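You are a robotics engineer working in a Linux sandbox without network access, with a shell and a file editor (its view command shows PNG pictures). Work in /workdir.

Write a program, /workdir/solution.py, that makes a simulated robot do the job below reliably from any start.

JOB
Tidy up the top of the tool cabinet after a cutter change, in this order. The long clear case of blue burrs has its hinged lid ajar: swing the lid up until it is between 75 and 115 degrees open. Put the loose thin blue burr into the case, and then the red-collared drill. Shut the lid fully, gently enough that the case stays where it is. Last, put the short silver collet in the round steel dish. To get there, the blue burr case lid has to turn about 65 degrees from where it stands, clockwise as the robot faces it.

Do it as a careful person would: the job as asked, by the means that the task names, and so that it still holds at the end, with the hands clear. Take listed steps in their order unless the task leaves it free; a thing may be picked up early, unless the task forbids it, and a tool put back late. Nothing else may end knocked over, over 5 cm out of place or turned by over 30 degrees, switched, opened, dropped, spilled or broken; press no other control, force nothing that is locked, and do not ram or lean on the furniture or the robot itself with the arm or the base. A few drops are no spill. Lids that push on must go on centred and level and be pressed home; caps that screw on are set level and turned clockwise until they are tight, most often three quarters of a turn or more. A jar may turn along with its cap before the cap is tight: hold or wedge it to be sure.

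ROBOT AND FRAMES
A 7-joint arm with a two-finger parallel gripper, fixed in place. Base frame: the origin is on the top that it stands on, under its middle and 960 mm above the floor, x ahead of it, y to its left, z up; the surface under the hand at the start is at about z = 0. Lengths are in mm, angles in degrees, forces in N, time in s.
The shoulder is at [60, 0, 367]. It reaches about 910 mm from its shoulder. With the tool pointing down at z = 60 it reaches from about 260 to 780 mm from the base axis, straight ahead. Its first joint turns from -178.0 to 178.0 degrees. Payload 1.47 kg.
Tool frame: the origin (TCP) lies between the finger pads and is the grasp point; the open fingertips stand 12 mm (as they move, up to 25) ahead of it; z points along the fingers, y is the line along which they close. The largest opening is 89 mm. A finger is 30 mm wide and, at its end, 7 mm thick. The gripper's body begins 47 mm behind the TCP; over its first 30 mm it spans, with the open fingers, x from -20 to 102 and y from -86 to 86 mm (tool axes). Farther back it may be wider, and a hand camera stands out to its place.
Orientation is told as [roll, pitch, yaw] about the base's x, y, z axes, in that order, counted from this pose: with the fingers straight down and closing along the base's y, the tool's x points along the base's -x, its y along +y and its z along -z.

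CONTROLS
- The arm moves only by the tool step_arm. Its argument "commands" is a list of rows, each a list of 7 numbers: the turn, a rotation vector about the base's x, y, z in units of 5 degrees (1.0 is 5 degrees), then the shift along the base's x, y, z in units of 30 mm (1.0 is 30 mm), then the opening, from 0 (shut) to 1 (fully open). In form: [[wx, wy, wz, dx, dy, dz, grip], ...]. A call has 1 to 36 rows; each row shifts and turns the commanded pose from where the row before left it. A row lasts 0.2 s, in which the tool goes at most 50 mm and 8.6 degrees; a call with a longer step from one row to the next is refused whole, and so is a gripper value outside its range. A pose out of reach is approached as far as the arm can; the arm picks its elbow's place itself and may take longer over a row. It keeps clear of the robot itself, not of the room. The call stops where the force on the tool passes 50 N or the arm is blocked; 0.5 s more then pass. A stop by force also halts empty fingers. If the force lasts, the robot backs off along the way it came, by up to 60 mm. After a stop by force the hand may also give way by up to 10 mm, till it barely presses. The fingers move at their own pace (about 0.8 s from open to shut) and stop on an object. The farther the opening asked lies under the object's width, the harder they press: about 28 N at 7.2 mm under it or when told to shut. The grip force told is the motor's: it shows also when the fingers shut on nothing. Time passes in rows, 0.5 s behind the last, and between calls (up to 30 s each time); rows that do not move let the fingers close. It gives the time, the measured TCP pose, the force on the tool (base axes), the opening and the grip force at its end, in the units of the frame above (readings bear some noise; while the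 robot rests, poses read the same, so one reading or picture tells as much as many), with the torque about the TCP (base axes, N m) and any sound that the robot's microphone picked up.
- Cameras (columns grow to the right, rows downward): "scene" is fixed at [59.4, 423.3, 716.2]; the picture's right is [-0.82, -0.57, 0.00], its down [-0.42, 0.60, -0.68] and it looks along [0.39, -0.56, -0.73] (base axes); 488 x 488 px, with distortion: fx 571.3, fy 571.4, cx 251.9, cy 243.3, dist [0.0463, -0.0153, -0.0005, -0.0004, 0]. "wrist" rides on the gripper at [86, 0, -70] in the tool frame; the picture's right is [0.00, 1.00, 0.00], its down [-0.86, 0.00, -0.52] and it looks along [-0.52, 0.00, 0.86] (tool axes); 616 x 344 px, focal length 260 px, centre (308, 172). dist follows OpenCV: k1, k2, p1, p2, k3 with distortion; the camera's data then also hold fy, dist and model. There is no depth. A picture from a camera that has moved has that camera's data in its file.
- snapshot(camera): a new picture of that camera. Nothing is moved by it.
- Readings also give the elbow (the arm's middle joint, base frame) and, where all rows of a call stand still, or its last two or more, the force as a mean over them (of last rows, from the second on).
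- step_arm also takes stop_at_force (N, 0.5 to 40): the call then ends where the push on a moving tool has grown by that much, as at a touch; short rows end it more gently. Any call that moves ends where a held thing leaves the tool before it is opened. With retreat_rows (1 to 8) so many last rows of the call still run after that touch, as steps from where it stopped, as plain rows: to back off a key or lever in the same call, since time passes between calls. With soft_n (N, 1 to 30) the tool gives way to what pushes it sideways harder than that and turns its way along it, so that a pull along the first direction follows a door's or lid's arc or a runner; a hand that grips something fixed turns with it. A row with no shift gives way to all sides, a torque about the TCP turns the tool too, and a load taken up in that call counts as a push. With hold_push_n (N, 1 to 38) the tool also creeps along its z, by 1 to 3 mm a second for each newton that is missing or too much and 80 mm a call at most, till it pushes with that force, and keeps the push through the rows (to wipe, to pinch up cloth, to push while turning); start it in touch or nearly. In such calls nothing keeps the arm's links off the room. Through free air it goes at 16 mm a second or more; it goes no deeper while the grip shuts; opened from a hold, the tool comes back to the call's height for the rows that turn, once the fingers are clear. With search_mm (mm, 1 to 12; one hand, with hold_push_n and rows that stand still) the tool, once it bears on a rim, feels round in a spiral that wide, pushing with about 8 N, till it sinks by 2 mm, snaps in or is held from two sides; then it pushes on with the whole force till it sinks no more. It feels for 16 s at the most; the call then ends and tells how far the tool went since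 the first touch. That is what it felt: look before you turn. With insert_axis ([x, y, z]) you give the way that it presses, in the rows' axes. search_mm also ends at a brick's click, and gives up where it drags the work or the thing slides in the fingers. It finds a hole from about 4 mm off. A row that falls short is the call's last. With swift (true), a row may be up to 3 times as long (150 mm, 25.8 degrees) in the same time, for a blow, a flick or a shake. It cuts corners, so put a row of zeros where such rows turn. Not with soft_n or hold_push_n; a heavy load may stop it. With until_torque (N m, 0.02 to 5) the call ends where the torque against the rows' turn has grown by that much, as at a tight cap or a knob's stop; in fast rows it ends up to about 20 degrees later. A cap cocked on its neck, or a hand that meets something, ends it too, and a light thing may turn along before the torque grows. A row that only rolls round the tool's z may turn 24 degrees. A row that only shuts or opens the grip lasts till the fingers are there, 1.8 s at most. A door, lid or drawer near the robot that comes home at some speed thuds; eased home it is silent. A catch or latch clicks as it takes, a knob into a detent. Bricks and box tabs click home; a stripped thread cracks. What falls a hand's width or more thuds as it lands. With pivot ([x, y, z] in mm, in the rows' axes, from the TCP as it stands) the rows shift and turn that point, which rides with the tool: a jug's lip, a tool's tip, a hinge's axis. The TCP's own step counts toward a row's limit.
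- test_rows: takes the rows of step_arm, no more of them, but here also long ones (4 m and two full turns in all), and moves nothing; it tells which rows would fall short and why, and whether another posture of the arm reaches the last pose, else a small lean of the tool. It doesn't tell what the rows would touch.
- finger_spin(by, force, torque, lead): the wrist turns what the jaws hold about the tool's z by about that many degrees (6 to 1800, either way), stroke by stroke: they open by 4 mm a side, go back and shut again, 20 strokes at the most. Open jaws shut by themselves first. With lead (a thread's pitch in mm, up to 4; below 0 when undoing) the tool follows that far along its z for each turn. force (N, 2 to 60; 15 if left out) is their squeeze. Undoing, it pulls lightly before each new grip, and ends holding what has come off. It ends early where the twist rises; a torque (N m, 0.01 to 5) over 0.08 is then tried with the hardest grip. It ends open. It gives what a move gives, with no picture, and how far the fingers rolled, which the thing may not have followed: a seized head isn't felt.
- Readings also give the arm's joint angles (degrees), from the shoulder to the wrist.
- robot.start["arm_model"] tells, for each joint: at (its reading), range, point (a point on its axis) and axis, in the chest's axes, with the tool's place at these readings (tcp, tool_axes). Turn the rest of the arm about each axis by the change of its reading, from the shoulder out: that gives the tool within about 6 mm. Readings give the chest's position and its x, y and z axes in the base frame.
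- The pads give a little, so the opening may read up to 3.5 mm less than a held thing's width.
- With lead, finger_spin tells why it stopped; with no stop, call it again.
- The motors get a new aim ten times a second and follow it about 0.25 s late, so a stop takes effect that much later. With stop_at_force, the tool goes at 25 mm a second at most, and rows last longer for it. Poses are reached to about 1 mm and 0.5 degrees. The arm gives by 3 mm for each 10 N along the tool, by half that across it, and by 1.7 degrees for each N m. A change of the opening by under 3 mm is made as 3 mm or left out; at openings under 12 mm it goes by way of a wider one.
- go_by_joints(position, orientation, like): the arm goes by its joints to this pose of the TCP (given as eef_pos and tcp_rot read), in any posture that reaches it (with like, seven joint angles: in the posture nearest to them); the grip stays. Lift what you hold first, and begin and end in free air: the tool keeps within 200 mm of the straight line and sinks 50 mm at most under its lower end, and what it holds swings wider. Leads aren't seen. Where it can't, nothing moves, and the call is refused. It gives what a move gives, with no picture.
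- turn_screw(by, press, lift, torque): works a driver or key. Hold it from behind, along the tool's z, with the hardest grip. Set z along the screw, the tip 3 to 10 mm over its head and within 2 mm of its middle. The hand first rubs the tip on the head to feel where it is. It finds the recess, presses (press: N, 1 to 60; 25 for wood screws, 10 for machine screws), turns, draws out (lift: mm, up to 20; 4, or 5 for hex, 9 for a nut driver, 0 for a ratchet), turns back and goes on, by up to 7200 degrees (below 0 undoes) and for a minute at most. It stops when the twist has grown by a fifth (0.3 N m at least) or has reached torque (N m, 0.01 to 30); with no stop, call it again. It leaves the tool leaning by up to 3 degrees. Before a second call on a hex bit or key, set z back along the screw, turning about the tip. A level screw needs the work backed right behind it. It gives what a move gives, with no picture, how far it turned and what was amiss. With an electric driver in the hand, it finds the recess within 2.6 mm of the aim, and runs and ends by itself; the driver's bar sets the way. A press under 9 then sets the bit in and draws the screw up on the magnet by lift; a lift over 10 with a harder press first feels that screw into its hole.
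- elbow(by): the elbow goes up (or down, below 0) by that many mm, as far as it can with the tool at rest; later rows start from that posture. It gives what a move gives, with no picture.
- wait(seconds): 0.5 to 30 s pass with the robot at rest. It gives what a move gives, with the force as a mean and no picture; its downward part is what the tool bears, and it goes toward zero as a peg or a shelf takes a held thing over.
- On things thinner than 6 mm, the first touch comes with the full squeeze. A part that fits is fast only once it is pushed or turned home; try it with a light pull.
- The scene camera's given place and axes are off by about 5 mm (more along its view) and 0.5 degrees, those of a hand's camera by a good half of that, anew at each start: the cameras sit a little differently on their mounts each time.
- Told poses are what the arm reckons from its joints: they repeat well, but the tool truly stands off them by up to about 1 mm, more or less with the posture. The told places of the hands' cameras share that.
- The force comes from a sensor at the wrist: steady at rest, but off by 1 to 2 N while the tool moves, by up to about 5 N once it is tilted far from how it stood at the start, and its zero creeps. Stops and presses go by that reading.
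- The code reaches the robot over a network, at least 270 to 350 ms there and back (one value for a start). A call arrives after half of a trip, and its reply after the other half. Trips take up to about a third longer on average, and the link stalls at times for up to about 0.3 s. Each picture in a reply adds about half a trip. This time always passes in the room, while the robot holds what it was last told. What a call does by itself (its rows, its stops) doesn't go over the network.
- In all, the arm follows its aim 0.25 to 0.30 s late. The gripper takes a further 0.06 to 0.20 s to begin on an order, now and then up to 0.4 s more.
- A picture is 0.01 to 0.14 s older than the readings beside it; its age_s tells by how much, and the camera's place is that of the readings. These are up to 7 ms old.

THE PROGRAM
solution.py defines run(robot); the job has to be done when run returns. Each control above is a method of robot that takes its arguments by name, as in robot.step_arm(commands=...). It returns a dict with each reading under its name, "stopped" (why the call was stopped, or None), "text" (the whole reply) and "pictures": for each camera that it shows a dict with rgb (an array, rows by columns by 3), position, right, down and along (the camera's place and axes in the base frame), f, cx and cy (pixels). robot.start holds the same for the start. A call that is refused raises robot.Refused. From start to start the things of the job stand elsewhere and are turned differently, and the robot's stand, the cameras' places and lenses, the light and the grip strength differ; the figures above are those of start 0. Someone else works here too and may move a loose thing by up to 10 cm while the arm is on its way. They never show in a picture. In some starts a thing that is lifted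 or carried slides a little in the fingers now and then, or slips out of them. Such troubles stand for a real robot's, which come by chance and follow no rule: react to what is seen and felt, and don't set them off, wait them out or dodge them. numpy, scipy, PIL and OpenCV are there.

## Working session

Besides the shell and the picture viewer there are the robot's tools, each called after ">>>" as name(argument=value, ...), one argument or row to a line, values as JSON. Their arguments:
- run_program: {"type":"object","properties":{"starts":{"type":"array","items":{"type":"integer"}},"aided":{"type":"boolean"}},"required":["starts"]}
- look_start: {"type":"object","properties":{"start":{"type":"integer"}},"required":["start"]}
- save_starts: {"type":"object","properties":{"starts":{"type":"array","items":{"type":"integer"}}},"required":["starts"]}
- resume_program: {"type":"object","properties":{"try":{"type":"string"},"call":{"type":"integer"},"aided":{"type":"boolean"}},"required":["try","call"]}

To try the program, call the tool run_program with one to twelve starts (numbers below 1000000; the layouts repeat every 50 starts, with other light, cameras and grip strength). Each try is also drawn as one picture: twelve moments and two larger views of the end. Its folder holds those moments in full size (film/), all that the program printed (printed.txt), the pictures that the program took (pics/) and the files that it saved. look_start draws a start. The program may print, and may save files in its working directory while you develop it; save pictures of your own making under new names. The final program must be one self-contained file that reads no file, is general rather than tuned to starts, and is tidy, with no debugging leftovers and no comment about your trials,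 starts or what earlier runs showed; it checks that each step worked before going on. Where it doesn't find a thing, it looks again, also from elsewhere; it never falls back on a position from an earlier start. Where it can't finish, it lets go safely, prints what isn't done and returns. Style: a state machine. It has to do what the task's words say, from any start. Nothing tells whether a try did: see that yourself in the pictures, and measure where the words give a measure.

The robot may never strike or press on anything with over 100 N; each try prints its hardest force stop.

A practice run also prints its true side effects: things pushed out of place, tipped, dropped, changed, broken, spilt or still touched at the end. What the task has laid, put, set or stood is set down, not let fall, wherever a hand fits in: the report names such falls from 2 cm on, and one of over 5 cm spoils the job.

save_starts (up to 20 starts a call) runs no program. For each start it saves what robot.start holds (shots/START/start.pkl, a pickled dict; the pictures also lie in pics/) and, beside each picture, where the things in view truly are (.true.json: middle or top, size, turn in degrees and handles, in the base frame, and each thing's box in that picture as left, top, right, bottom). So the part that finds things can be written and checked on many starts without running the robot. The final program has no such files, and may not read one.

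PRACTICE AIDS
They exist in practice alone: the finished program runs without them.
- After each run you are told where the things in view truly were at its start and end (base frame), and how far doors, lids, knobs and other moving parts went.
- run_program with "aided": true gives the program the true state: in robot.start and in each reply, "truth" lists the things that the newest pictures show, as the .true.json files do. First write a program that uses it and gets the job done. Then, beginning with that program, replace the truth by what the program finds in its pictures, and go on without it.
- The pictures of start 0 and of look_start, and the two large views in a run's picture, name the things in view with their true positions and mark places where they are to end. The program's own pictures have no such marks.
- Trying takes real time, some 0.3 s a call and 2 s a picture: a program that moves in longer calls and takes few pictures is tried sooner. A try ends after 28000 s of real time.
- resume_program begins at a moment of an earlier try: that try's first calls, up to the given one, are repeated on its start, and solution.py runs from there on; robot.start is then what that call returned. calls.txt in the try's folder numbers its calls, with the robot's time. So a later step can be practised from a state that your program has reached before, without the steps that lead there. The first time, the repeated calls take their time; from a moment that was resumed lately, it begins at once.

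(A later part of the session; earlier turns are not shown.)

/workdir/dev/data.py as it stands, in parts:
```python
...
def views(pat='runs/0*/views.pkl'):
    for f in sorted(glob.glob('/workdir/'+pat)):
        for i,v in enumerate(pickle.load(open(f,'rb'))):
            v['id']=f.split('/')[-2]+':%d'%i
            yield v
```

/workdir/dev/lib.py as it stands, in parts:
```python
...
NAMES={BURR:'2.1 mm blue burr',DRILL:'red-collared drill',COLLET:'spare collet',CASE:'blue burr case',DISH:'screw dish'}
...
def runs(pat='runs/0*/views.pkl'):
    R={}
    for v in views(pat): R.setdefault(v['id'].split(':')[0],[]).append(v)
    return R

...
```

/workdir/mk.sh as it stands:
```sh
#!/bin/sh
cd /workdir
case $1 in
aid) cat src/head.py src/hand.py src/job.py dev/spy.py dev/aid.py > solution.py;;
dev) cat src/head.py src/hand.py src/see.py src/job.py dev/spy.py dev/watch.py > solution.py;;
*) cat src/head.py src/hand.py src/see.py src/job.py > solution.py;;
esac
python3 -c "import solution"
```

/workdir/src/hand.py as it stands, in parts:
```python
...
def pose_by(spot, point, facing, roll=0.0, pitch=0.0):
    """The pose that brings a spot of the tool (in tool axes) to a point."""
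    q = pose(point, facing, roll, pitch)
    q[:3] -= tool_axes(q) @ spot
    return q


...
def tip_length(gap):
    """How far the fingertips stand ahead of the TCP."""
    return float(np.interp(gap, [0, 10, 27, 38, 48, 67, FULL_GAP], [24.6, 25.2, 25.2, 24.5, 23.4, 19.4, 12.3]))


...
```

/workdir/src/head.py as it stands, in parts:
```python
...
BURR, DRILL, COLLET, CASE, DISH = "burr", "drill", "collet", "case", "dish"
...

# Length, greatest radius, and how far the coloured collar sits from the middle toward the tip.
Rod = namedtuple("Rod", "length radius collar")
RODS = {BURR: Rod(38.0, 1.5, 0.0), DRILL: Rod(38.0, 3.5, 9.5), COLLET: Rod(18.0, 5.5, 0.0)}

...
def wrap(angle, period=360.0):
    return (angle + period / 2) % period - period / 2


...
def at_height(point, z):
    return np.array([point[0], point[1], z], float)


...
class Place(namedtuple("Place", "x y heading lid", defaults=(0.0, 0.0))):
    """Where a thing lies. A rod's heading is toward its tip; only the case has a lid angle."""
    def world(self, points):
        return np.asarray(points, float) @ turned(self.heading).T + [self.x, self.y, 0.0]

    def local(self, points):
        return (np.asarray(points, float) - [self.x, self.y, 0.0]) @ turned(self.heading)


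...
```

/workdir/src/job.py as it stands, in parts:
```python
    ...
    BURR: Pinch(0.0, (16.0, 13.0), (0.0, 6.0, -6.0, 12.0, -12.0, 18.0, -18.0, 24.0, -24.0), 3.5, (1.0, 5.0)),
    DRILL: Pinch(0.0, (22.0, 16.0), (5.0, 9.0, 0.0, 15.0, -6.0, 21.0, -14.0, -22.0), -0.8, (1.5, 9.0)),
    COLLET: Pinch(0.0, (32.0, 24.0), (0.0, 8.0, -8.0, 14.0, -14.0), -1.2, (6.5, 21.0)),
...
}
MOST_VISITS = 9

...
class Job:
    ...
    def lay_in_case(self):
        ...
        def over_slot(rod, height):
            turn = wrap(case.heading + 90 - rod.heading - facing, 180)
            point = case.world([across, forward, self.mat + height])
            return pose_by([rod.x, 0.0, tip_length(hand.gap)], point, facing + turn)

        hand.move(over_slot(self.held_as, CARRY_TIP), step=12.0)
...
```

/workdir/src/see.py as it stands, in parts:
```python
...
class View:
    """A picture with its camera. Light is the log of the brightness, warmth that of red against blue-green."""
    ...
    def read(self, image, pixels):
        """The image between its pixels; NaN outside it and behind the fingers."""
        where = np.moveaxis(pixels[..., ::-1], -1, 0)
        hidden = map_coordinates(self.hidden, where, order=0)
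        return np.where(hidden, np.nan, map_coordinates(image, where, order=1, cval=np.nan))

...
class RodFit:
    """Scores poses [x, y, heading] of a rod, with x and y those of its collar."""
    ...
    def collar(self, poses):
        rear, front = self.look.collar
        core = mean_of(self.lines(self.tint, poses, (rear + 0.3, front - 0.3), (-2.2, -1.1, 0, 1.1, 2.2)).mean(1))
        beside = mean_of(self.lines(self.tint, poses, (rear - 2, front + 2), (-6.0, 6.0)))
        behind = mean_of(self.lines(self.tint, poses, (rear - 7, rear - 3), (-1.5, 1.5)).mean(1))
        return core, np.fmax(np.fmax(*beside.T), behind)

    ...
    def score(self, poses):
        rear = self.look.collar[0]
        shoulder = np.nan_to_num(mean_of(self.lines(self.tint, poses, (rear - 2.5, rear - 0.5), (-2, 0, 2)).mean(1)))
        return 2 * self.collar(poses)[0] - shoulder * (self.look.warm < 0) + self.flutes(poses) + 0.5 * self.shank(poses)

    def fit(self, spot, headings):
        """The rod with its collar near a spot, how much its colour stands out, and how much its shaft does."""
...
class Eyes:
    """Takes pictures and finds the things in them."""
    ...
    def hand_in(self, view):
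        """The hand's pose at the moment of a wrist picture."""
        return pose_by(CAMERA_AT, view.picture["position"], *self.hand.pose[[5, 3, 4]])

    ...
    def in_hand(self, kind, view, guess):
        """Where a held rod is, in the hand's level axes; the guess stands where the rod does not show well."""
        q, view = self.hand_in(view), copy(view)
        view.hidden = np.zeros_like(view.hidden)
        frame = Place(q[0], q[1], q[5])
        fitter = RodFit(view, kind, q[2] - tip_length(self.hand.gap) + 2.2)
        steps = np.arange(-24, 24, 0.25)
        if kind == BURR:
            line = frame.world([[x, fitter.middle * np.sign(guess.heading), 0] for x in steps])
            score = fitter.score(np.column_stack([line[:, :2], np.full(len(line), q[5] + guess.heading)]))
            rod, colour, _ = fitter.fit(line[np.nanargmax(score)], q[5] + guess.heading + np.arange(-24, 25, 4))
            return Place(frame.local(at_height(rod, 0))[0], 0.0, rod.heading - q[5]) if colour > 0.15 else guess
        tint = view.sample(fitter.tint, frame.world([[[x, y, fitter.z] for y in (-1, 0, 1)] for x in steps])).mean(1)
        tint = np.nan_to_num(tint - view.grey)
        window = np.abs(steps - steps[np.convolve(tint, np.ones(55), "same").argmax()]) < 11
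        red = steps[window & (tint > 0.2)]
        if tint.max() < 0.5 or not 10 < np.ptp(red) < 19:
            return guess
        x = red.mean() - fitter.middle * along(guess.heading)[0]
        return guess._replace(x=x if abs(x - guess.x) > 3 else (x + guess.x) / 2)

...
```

```bash
cd /workdir/dev; cat data.py; cat > h1.py <<'E'
from lib import *
R=runs('runs/02[2-9]*/views.pkl')
class H: pass
for name,vs in R.items():
    for i,v in enumerate(vs):
        for u in v['uses']:
            if u[0]=='hand' and u[1]==BURR:
                t=v['truth'].get(NAMES[BURR])
                h=H(); h.pose=v['pose']; h.gap=v['gap']; e=Eyes(None,h); V=View(v['pic'],v['mount'],v['grey'])
                g=Place(*u[2]); r=e.in_hand(BURR,V,g); q=e.hand_in(V)
                l=Place(*q[[0,1,5]]).local(t['centre'])
                print(name,i,'guess',round(g.x,1),g.heading,'seen %.1f %.1f'%(r.x,wrap(r.heading-g.heading)),'true %.1f %.1f %.1f'%(l[0],l[1],wrap(t['yaw']+90-q[5]-g.heading,180)))
E
python3 h1.py
```

```text
import pickle,glob,sys,numpy as np,cv2
sys.path.insert(0,'/workdir'); sys.path.insert(0,'/workdir/dev')
def views(pat='runs/0*/views.pkl'):
    for f in sorted(glob.glob('/workdir/'+pat)):
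        for i,v in enumerate(pickle.load(open(f,'rb'))):
            v['id']=f.split('/')[-2]+':%d'%i
            yield v
022_start0 11 guess 0.5 90.0 seen 1.8 3.2 true 1.0 0.6 1.1
022_start1 11 guess 0.2 90.0 seen 0.2 0.0 true 0.7 -0.3 0.1
022_start2 13 guess -5.4 -90.0 seen -4.7 -2.2 true -7.6 0.3 0.6
023_start10 15 guess 0.0 -90.0 seen 1.4 -3.8 true 0.3 0.5 -1.0
023_start11 11 guess -0.7 -90.0 seen -3.8 -3.2 true -4.3 -0.9 0.5
023_start12 11 guess -5.9 -90.0 seen -7.6 0.0 true -8.2 0.1 -0.8
023_start13 11 guess -0.3 -90.0 seen -1.5 0.0 true -2.7 -0.4 -3.2
023_start14 11 guess 0.9 -90.0 seen 1.9 -4.0 true 0.1 0.6 -1.3
023_start3 17 guess 0.2 -90.0 seen 0.5 -2.2 true -0.3 0.1 -1.0
023_start4 11 guess -0.4 -90.0 seen -1.3 -3.0 true -1.6 0.1 -1.0
023_start5 11 guess -0.1 -90.0 seen -2.5 4.2 true -1.8 0.2 -0.4
023_start6 14 guess -6.8 -90.0 seen -6.9 0.8 true -6.3 -0.6 -1.5
023_start7 11 guess -5.7 -90.0 seen -7.0 -0.8 true -7.0 1.0 -1.3
023_start8 11 guess -0.3 -90.0 seen -0.3 2.8 true -0.7 1.3 0.3
023_start9 11 guess 1.2 90.0 seen 2.8 1.5 true 1.3 0.9 1.8
024_start15 24 guess -0.7 -90.0 seen 0.4 -4.8 true -0.7 -0.3 -0.2
024_start16 11 guess -5.9 -90.0 seen -6.5 -4.0 true -9.6 1.4 -1.2
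024_start17 14 guess 1.1 -90.0 seen -0.7 0.0 true -1.5 0.4 -0.6
024_start18 11 guess 0.9 -90.0 seen 0.6 -5.5 true -1.7 -1.0 -1.5
024_start19 11 guess -0.8 -90.0 seen -0.6 -0.8 true 0.4 -0.1 -1.2
024_start20 11 guess 0.1 -90.0 seen 1.1 -4.8 true 1.6 -0.5 -2.0
024_start21 11 guess 0.4 -90.0 seen -0.8 0.0 true -1.5 0.5 -1.6
024_start22 14 guess 0.2 -90.0 seen -0.5 -3.2 true -2.1 -1.6 0.2
024_start23 11 guess 0.2 -90.0 seen 1.0 3.5 true 2.3 -0.4 -2.1
024_start24 11 guess -0.1 -90.0 seen 0.9 -6.5 true -0.5 -0.7 -0.3
024_start25 18 guess -0.2 -90.0 seen 0.6 -6.0 true -0.3 -2.2 -1.8
024_start26 11 guess -0.2 -90.0 seen 1.3 -4.0 true 0.8 0.0 0.0
```

```bash
cd /workdir; sed -n 61,80p runs/024_start22/log.txt | cut -c1-330; grep drill runs/024_start22/eyes.txt | head; cd dev; python3 - <<'E'
from lib import *
R=runs('runs/024_start22/views.pkl')
for name,vs in R.items():
    for i,v in enumerate(vs):
        t=v['truth'].get(NAMES[DRILL])
        if t and 15<i<24: print(i,v['state'],t['centre'],t['yaw'],t['tilt'],v['pose'].round(1))
E
```

```text
61 pick:drill snapshot {'camera': 'wrist'}
62 pick:drill step 3  [349.5, 276.2, 48.8] [0, 0, -89] F [-0.3, -0.1, 0.0] gap 21.9 J [35, 24, 6, 141, -11, 13, -38] 117.4  
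63 pick:drill step 7 2.5 [349.3, 276.5, 29.8] [0, 0, -89] F [-0.3, -0.1, 0.2] gap 21.9 J [37, 28, 4, 140, -12, 10, -37] 119.7  
64 pick:drill step 8 2.5 [349.5, 276.8, 25.4] [0, 0, -89] F [-0.5, -0.3, 0.6] gap 22.5 J [37, 29, 4, 140, -12, 10, -37] 121.7 stopped in row 6: the force on the tool changed by as much as was aske 
65 pick:drill step 1  [349.7, 276.8, 26.4] [0, 0, -89] F [-0.4, -0.2, 0.2] gap 21.9 J [37, 29, 4, 140, -12, 10, -37] 122.7  
66 pick:drill step 2  [350.9, 278.4, 30.3] [0, 0, -89] F [0.4, 0.4, 6.0] gap 0.0 J [37, 28, 4, 140, -12, 10, -37] 124.7 stopped in row 2: the force on the tool passed its limit at 50 N (the  
67 pick:drill step 2  [350.5, 277.8, 30.5] [0, 0, -89] F [0.1, 0.6, 2.7] gap 0.0 J [36, 28, 4, 140, -12, 10, -37] 125.9  
68 pick:drill step 2  [349.8, 276.1, 29.4] [0, 0, -89] F [-0.5, -0.2, 0.3] gap 14.1 J [36, 28, 4, 140, -12, 10, -37] 127.3  
69 pick:drill step 3  [349.2, 276.8, 44.6] [0, 0, -89] F [-0.5, -0.3, 0.1] gap 14.1 J [36, 25, 5, 141, -12, 12, -37] 128.8  
70 pick:drill step 3  [349.0, 276.8, 103.9] [0, 0, -89] F [-0.6, -0.2, 0.3] gap 14.1 J [31, 14, 11, 143, -7, 22, -41] 130.3  
71 pick:drill step 1  [347.6, 269.7, 128.6] [0, 0, -90] F [-0.4, -0.4, 0.2] gap 88.8 J [30, 9, 12, 144, -4, 26, -44] 132.2  
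72 pick:drill snapshot {'camera': 'wrist'}
73 pick:drill step 1  [344.7, 274.3, 103.8] [0, 0, -86] F [-0.5, -0.3, 0.2] gap 21.6 J [30, 14, 11, 144, -7, 22, -44] 134.3  
74 pick:drill snapshot {'camera': 'wrist'}
75 pick:drill step 3  [344.8, 273.6, 63.5] [-1, 0, -87] F [-0.4, -0.4, 0.2] gap 21.6 J [33, 21, 8, 142, -11, 16, -41] 136.3  
76 pick:drill snapshot {'camera': 'wrist'}
77 pick:drill step 3  [344.7, 274.1, 48.2] [0, 0, -87] F [-0.6, -0.4, 0.0] gap 21.6 J [34, 24, 7, 142, -12, 14, -39] 138.3  
78 pick:drill step 7 2.5 [344.1, 274.2, 29.0] [-1, 0, -87] F [-0.6, -0.2, 0.2] gap 21.6 J [35, 28, 5, 141, -13, 11, -38] 140.5  
79 pick:drill step 8 2.5 [344.5, 274.5, 25.3] [0, 0, -87] F [-0.9, -0.4, 0.4] gap 21.6 J [35, 29, 5, 141, -14, 10, -38] 142.4 stopped in row 5: the force on the tool changed by as much as was aske 
80 pick:drill step 1  [344.3, 274.2, 26.4] [-1, 0, -87] F [-0.7, -0.4, 0.1] gap 21.6 J [35, 29, 5, 141, -14, 10, -38] 143.5  
7 pick:burr find drill [ 0.8 -1.  -5.8  0. ]
10 pick:burr find drill [ 1.3 -0.5 -2.   0. ]
16 pick:drill search drill [0.9 0.2 1.5 0. ]
17 pick:drill find drill [1.3 0.5 1.  0. ]
18 pick:drill find drill [1.6 0.6 0.2 0. ]
19 pick:drill search drill [-1.6 -0.8  0.8  0. ]
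20 pick:drill find drill [-1.3 -0.8  0.   0. ]
21 pick:drill find drill [-1.7 -0.9  0.   0. ]
22 lay_in_case:drill find case [ 0.6 -1.1  0.4 -0.2]
24 check_case:drill search case [ 0.1 -1.1  0.2 -0.5]
16 ['pick:drill'] [350.0, 270.0, 3.0] 180.0 90 [ 3.500e+02  2.717e+02  1.296e+02 -3.000e-01 -1.000e-01  3.710e+01]
17 ['pick:drill'] [350.0, 270.0, 3.0] 180.0 90 [ 3.501e+02  2.763e+02  1.049e+02 -2.000e-01  1.000e-01  9.180e+01]
18 ['pick:drill'] [350.0, 270.0, 3.0] 180.0 90 [ 3.504e+02  2.771e+02  6.460e+01 -1.000e-01  2.000e-01  9.120e+01]
19 ['pick:drill'] [347.0, 269.0, 3.0] 3.0 90 [3.476e+02 2.697e+02 1.286e+02 3.000e-01 1.000e-01 9.030e+01]
20 ['pick:drill'] [347.0, 269.0, 3.0] 3.0 90 [3.447e+02 2.743e+02 1.038e+02 4.000e-01 3.000e-01 9.370e+01]
21 ['pick:drill'] [347.0, 269.0, 3.0] 3.0 90 [344.8 273.6  63.5   0.6   0.4  93.2]
22 ['lay_in_case:drill'] [375.0, 96.0, 28.0] -158.0 89 [ 3.759e+02  9.150e+01  5.060e+01 -1.000e-01 -1.000e-01 -7.360e+01]
23 ['lay_in_case:drill'] [357.0, 155.0, 28.0] -158.0 89 [ 3.586e+02  1.502e+02  5.050e+01 -1.000e-01 -1.000e-01 -7.360e+01]
```

```bash
cd /workdir; grep -B1 -H "passed its limit" runs/*/log.txt runs/*/printed.txt | cut -c1-230 | head -20; echo; for r in runs/02[234]_*; do grep -A1 "pick:drill step 1 .*gap 2[12]" $r/log.txt | grep -A1 "2[4-8]\.[0-9]\]" | grep "step 2" | awk '{print $5,$6,$7,$11,$12,$13,$14,$15,$16}' | tr '\n' ' '; echo; done
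```

```text
runs/024_start22/log.txt-65 pick:drill step 1  [349.7, 276.8, 26.4] [0, 0, -89] F [-0.4, -0.2, 0.2] gap 21.9 J [37, 29, 4, 140, -12, 10, -37] 122.7  
runs/024_start22/log.txt:66 pick:drill step 2  [350.9, 278.4, 30.3] [0, 0, -89] F [0.4, 0.4, 6.0] gap 0.0 J [37, 28, 4, 140, -12, 10, -37] 124.7 stopped in row 2: the force on the tool passed its limit at 50 N (the  
--
runs/013_start0/printed.txt-> check_case:drill 17 |   in case drill [33.6  3.6  8. ] -27.0 105 lid 98.1
runs/013_start0/printed.txt:> shut_lid:shut 18 | > pick:collet 21 | > pick:collet 25 | pick: stopped in row 1: the force on the tool passed its limit at 50 N (the readings are from after the stop); the commanded pose is now the me
--
runs/017_start0/printed.txt:[315.2, 51.7, 25.2] [-0.1, 0.0, -91.8] [0.2, -0.3, 0.4] 11.2 [12.8, 23.5, 13.7, 159.0, 71.2, -5.7, -133.8] 160.7 stopped in row 1: the force on the tool passed its limit at 50 N (the readings are from a

[348.7, 223.2, 26.3] F [0.1, 0.1, 0.0] gap 7.2 
[351.6, 274.7, 26.3] F [0.1, -0.1, 0.4] gap 6.3 
[300.9, 274.6, 26.4] F [-0.1, -0.2, 0.1] gap 6.5 
[348.3, 225.4, 26.0] F [0.1, -0.1, 0.2] gap 6.4 
[349.8, 225.6, 26.2] F [0.0, 0.3, 0.4] gap 7.0 
[351.8, 275.1, 26.3] F [0.0, 0.2, 0.1] gap 6.4 
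[407.8, -16.5, 27.1] F [0.7, 0.2, 0.6] gap 6.4 
[299.3, 276.3, 26.6] F [0.1, 0.2, 0.7] gap 6.5 
[349.7, 225.4, 27.1] F [-0.4, -0.2, 2.8] gap 5.9 
[276.8, -350.5, 26.4] F [0.1, 0.3, 0.4] gap 6.4 
[299.1, 275.6, 26.3] F [0.0, 0.1, 0.1] gap 0.0 [397.6, 272.0, 26.1] F [0.0, -0.3, 0.4] gap 6.3 
[349.1, 275.1, 26.4] F [0.1, 0.3, 0.1] gap 7.2 
[422.7, 313.7, 26.9] F [-0.1, -0.4, 1.8] gap 6.5 
[349.2, 274.1, 27.2] F [0.3, 0.1, 2.7] gap 6.3 
[300.0, 274.3, 27.0] F [0.0, -1.3, 2.7] gap 6.3 
[274.3, 287.5, 26.3] F [0.0, 0.0, 0.3] gap 6.4 
[351.9, 275.8, 27.0] F [0.2, 0.1, 0.6] gap 6.4 
[351.3, 276.0, 26.4] F [-0.1, 0.0, 0.0] gap 6.2 
[442.7, -54.1, 26.4] F [0.0, 0.1, -0.2] gap 6.4 
[265.4, 235.8, 26.1] F [0.1, 0.0, 0.1] gap 6.4 [455.4, 51.5, 26.3] F [0.2, 0.2, 0.1] gap 6.8 
[51.0, 442.6, 26.9] F [-0.4, 0.2, 1.6] gap 6.4 
[300.1, 274.6, 26.4] F [0.3, 0.1, -0.2] gap 6.5 
[350.9, 278.4, 30.3] F [0.4, 0.4, 6.0] gap 0.0 [344.3, 274.3, 26.3] F [-0.7, -0.4, 0.1] gap 6.3 
[406.1, -87.6, 26.3] F [0.0, -0.1, -0.3] gap 0.0 [389.3, -19.7, 27.0] F [0.4, -0.4, 1.4] gap 6.4 
[348.0, 274.4, 26.7] F [-0.4, 0.6, 2.0] gap 6.4 
[349.3, 277.1, 27.0] F [0.0, 0.2, 0.6] gap 6.5 
[298.9, 223.1, 26.0] F [-0.1, 0.1, 0.1] gap 6.4 
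```

```bash
cd /workdir; for s in 023_start3 024_start15; do grep -v snapshot runs/$s/log.txt | grep "make_room" | grep -B1 -A0 " 5.0 " | cut -c1-250;  grep "burr" runs/$s/eyes.txt | grep search | head -8; done; cd dev; python3 - <<'E'
from lib import *
for n in('023_start3','024_start15'):
  for name,vs in runs(f'runs/{n}/views.pkl').items():
    for i,v in enumerate(vs):
        t=v['truth'].get(NAMES[BURR])
        if t and any(u[:2]==('search',BURR) for u in v['uses']): print(name,i,v['state'],t['centre'],t['yaw'],t['tilt'])
E
```

```text
43 make_room:burr step 2  [432.8, 221.4, 26.5] [0, 0, -90] F [-0.3, 0.1, 0.7] gap 2.5 J [29, 32, 1, 134, -2, 13, -57] 75.5  
44 make_room:burr step 7 5.0 [420.3, 243.3, 26.5] [0, 0, -90] F [-0.3, -0.6, -0.1] gap 2.5 J [32, 32, 1, 133, -2, 14, -53] 78.2  
7 pick:burr search burr [-0.6  0.2 -0.2  0. ]
10 pick:burr search burr [-0.9 -0.2 -0.2  0. ]
13 pick:burr search burr [-0.8  0.2 -1.   0. ]
18 check_case:burr search case [1.  1.  0.4 0.5]
57 make_room:burr step 2  [428.0, 282.9, 26.6] [0, 0, -92] F [-0.1, -0.2, 0.2] gap 2.4 J [32, 35, 4, 127, -8, 17, -45] 103.9  
58 make_room:burr step 36 5.0 [414.0, 311.6, 26.4] [0, 0, -20] F [0.2, -0.1, 0.2] gap 2.4 J [20, 38, 17, 124, -31, 21, -96] 112.4  
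59 make_room:burr step 9 5.0 [410.5, 318.5, 26.1] [0, 0, -2] F [0.1, -0.4, 0.5] gap 2.4 J [17, 39, 21, 123, -35, 23, -110] 115.0  
7 pick:burr search burr [-0.3 -0.8  0.5  0. ]
10 pick:burr search burr [-1.3 -0.8 -0.2  0. ]
13 pick:burr search burr [0.1 1.2 0.8 0. ]
16 pick:burr search burr [ 1.3 -0.3  0.5  0. ]
19 check_case:burr search case [ 1.6 -0.5  0.1  0.8]
20 pick:burr search burr [ 1.  -0.  -1.2  0. ]
25 check_case:burr search case [ 1.7 -1.1  0.1 -0.2]
023_start3 7 ['pick:burr'] [430.0, 220.0, 1.0] 180.0 90
023_start3 10 ['pick:burr'] [432.0, 220.0, 1.0] 180.0 90
023_start3 13 ['pick:burr'] [420.0, 241.0, 1.0] 180.0 90
024_start15 7 ['pick:burr'] [430.0, 270.0, 1.0] 180.0 90
024_start15 10 ['pick:burr'] [430.0, 270.0, 1.0] 180.0 90
024_start15 13 ['pick:burr'] [429.0, 271.0, 1.0] -1.0 90
024_start15 16 ['pick:burr'] [424.0, 318.0, 1.0] 88.0 90
024_start15 20 ['pick:burr'] [308.0, 246.0, 1.0] 52.0 90
```

```bash
cd /workdir; for s in runs/02[234]_*; do grep "make_room" $s/log.txt | grep -v snapshot | grep -A2 "step 8 2.5" | grep -v '^--' | awk -v s=${s#runs/} '{printf "%s ", (NR%3==1? "\n" s : "|")} {for(i=5;i<=17;i++) if($i!="J") printf "%s ",$i; else break}' ; done | cut -c1-260
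```

```text
023_start3 2.5 [430.4, 219.8, 25.4] [0, 0, -90] F [-0.2, -0.3, 0.5] gap 16.1 | [430.5, 219.8, 25.3] [0, 0, -90] F [-2.4, -1.8, 7.4] gap 16.1 | [433.2, 220.7, 26.8] [0, 0, -90] F [0.2, -1.2, 10.2] gap 0.0 
023_start3 2.5 [432.5, 221.8, 25.4] [0, 0, -90] F [-0.5, 0.0, 0.7] gap 16.4 | [432.7, 221.8, 25.4] [0, 0, -90] F [-2.6, -1.7, 7.5] gap 16.7 | [433.6, 222.5, 24.6] [0, 0, -90] F [-1.4, -0.6, 7.3] gap 2.5 
023_start6 2.5 [429.4, 272.1, 25.5] [0, 0, -90] F [0.3, 0.2, 0.5] gap 16.0 | [429.3, 272.1, 25.4] [0, 0, -90] F [-2.1, -1.4, 7.5] gap 16.0 | [430.1, 272.6, 24.7] [0, 0, -90] F [-1.2, -0.4, 6.8] gap 2.8 
024_start15 2.5 [430.2, 282.5, 25.4] [0, 0, -90] F [-0.2, -0.4, 0.5] gap 16.0 | [430.3, 282.5, 25.3] [0, 0, -90] F [-2.3, -2.3, 7.5] gap 16.0 | [432.7, 284.0, 26.7] [0, 0, -90] F [0.1, -0.8, 9.3] gap 0.0 
024_start15 2.5 [429.4, 283.0, 25.4] [0, 0, -90] F [0.2, 0.0, 0.7] gap 15.7 | [429.4, 283.0, 25.3] [0, 0, -90] F [-2.1, -1.9, 7.8] gap 15.7 | [430.4, 283.9, 26.8] [0, 0, -90] F [-1.3, -1.6, 9.6] gap 0.0 
024_start15 2.5 [428.6, 283.1, 25.1] [0, 0, -92] F [-0.1, -0.3, 0.9] gap 16.0 | [428.7, 283.1, 25.0] [0, 0, -92] F [-2.1, -1.8, 7.7] gap 16.0 | [428.9, 283.5, 24.6] [0, 0, -92] F [-1.8, -1.7, 8.3] gap 2.4 
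024_start17 2.5 [431.5, 270.5, 25.3] [0, 0, -90] F [-0.3, -0.1, 0.3] gap 15.6 | [431.5, 270.6, 25.3] [0, 0, -90] F [-2.6, -1.8, 7.3] gap 15.6 | [432.3, 271.0, 24.9] [0, 0, -90] F [-0.5, -0.3, 5.9] gap 2.3 
024_start22 2.5 [430.4, 271.3, 25.2] [0, 0, -90] F [-0.3, -0.4, 0.4] gap 16.5 | [430.4, 271.3, 25.1] [0, 0, -90] F [-0.9, -1.3, 6.1] gap 16.8 | [430.5, 271.5, 24.8] [0, 0, -90] F [-1.3, -1.2, 7.0] gap 2.7 
024_start25 2.5 [371.6, 226.9, 25.9] [0, 0, -92] F [-0.1, 0.1, 0.7] gap 16.0 | [371.6, 226.9, 25.8] [0, 0, -92] F [-2.3, -1.6, 8.3] gap 16.0 | [372.0, 227.5, 25.1] [0, 0, -92] F [-1.3, -0.2, 7.9] gap 2.9 
```

```bash
cd /workdir/dev; cat > h2.py <<'E'
from lib import *
R=runs('runs/02[2-9]*/views.pkl')
class H: pass
E=[]
for name,vs in R.items():
    for i,v in enumerate(vs):
        for u in v['uses']:
            if u[0]=='hand' and u[1]==BURR:
                t=v['truth'].get(NAMES[BURR])
                h=H(); h.pose=v['pose']; h.gap=v['gap']; e=Eyes(None,h); V=View(v['pic'],v['mount'],v['grey'])
                g=Place(*u[2]); r=e.in_hand(BURR,V,g); q=e.hand_in(V)
                frame=Place(*q[[0,1,5]]); l=frame.local(t['centre'])
                f=RodFit(V,BURR,q[2]-tip_length(h.gap)+2.2); steps=np.arange(-24,24,.25)
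                line=frame.world([[x,f.middle*np.sign(g.heading),0] for x in steps]); P=np.column_stack([line[:,:2],np.full(len(line),q[5]+g.heading)])
                sc=f.score(P); core,sur=f.collar(P); k=np.nanargmax(sc); k2=np.nanargmax(core)
                # error of case as seen in next view, along the hand's x
                E.append([g.x-l[0],r.x-l[0],steps[k]-l[0],steps[k2]-l[0],(core-sur)[k],(core-sur)[k2]])
E=np.array(E); print(E.mean(0).round(2),E.std(0).round(2),E.min(0).round(2),E.max(0).round(2))
E
python3 h2.py
```

```text
[0.83 0.73 0.26 4.22 0.48 0.42] [1.55 1.09 1.07 7.68 0.1  0.23] [-2.12 -1.36 -1.88 -0.93  0.23 -0.33] [ 3.68  3.12  2.9  24.98  0.64  0.66]
```

```bash
cd /workdir; python3 - <<'E'
import re
def sub(f,a,b):
    s=open(f).read(); assert s.count(a)==1,(f,a,s.count(a)); open(f,'w').write(s.replace(a,b))
sub('src/see.py','''            score = fitter.score(np.column_stack([line[:, :2], np.full(len(line), q[5] + guess.heading)]))
            rod, colour, _ = fitter.fit(line[np.nanargmax(score)], q[5] + guess.heading + np.arange(-24, 25, 4))
            return Place(frame.local(at_height(rod, 0))[0], 0.0, rod.heading - q[5]) if colour > 0.15 else guess
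''','''            poses = np.column_stack([line[:, :2], np.full(len(line), q[5] + guess.heading)])
            best = np.nan_to_num(fitter.score(poses), nan=-9.0).argmax()
            core, surround = fitter.collar(poses[best])
            return guess._replace(x=steps[best]) if (core - surround)[0] > 0.15 else guess
''')
sub('src/job.py','''            turn = wrap(case.heading + 90 - rod.heading - facing, 180)
            point = case.world([across, forward, self.mat + height])
            return pose_by([rod.x, 0.0, tip_length(hand.gap)], point, facing + turn)
''','''            point = case.world([across, forward, self.mat + height])
            return pose_by([rod.x, 0.0, tip_length(hand.gap)], point, facing)
''')
sub('src/job.py','21.0, -14.0, -22.0), -0.8,','21.0, -14.0, -22.0), 0.5,')
sub('src/job.py','MOST_VISITS = 9','MOST_VISITS = 12')
sub('src/head.py','''# Length, greatest radius, and how far the coloured collar sits from the middle toward the tip.
Rod = namedtuple("Rod", "length radius collar")
RODS = {BURR: Rod(38.0, 1.5, 0.0), DRILL: Rod(38.0, 3.5, 9.5), COLLET: Rod(18.0, 5.5, 0.0)}''','''Rod = namedtuple("Rod", "length radius")
RODS = {BURR: Rod(38.0, 1.5), DRILL: Rod(38.0, 3.5), COLLET: Rod(18.0, 5.5)}''')
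E
grep -n "\.collar" src/*.py | grep -v "look\|fitter\|self.collar"; ./mk.sh dev
```

```text
(no output)
```

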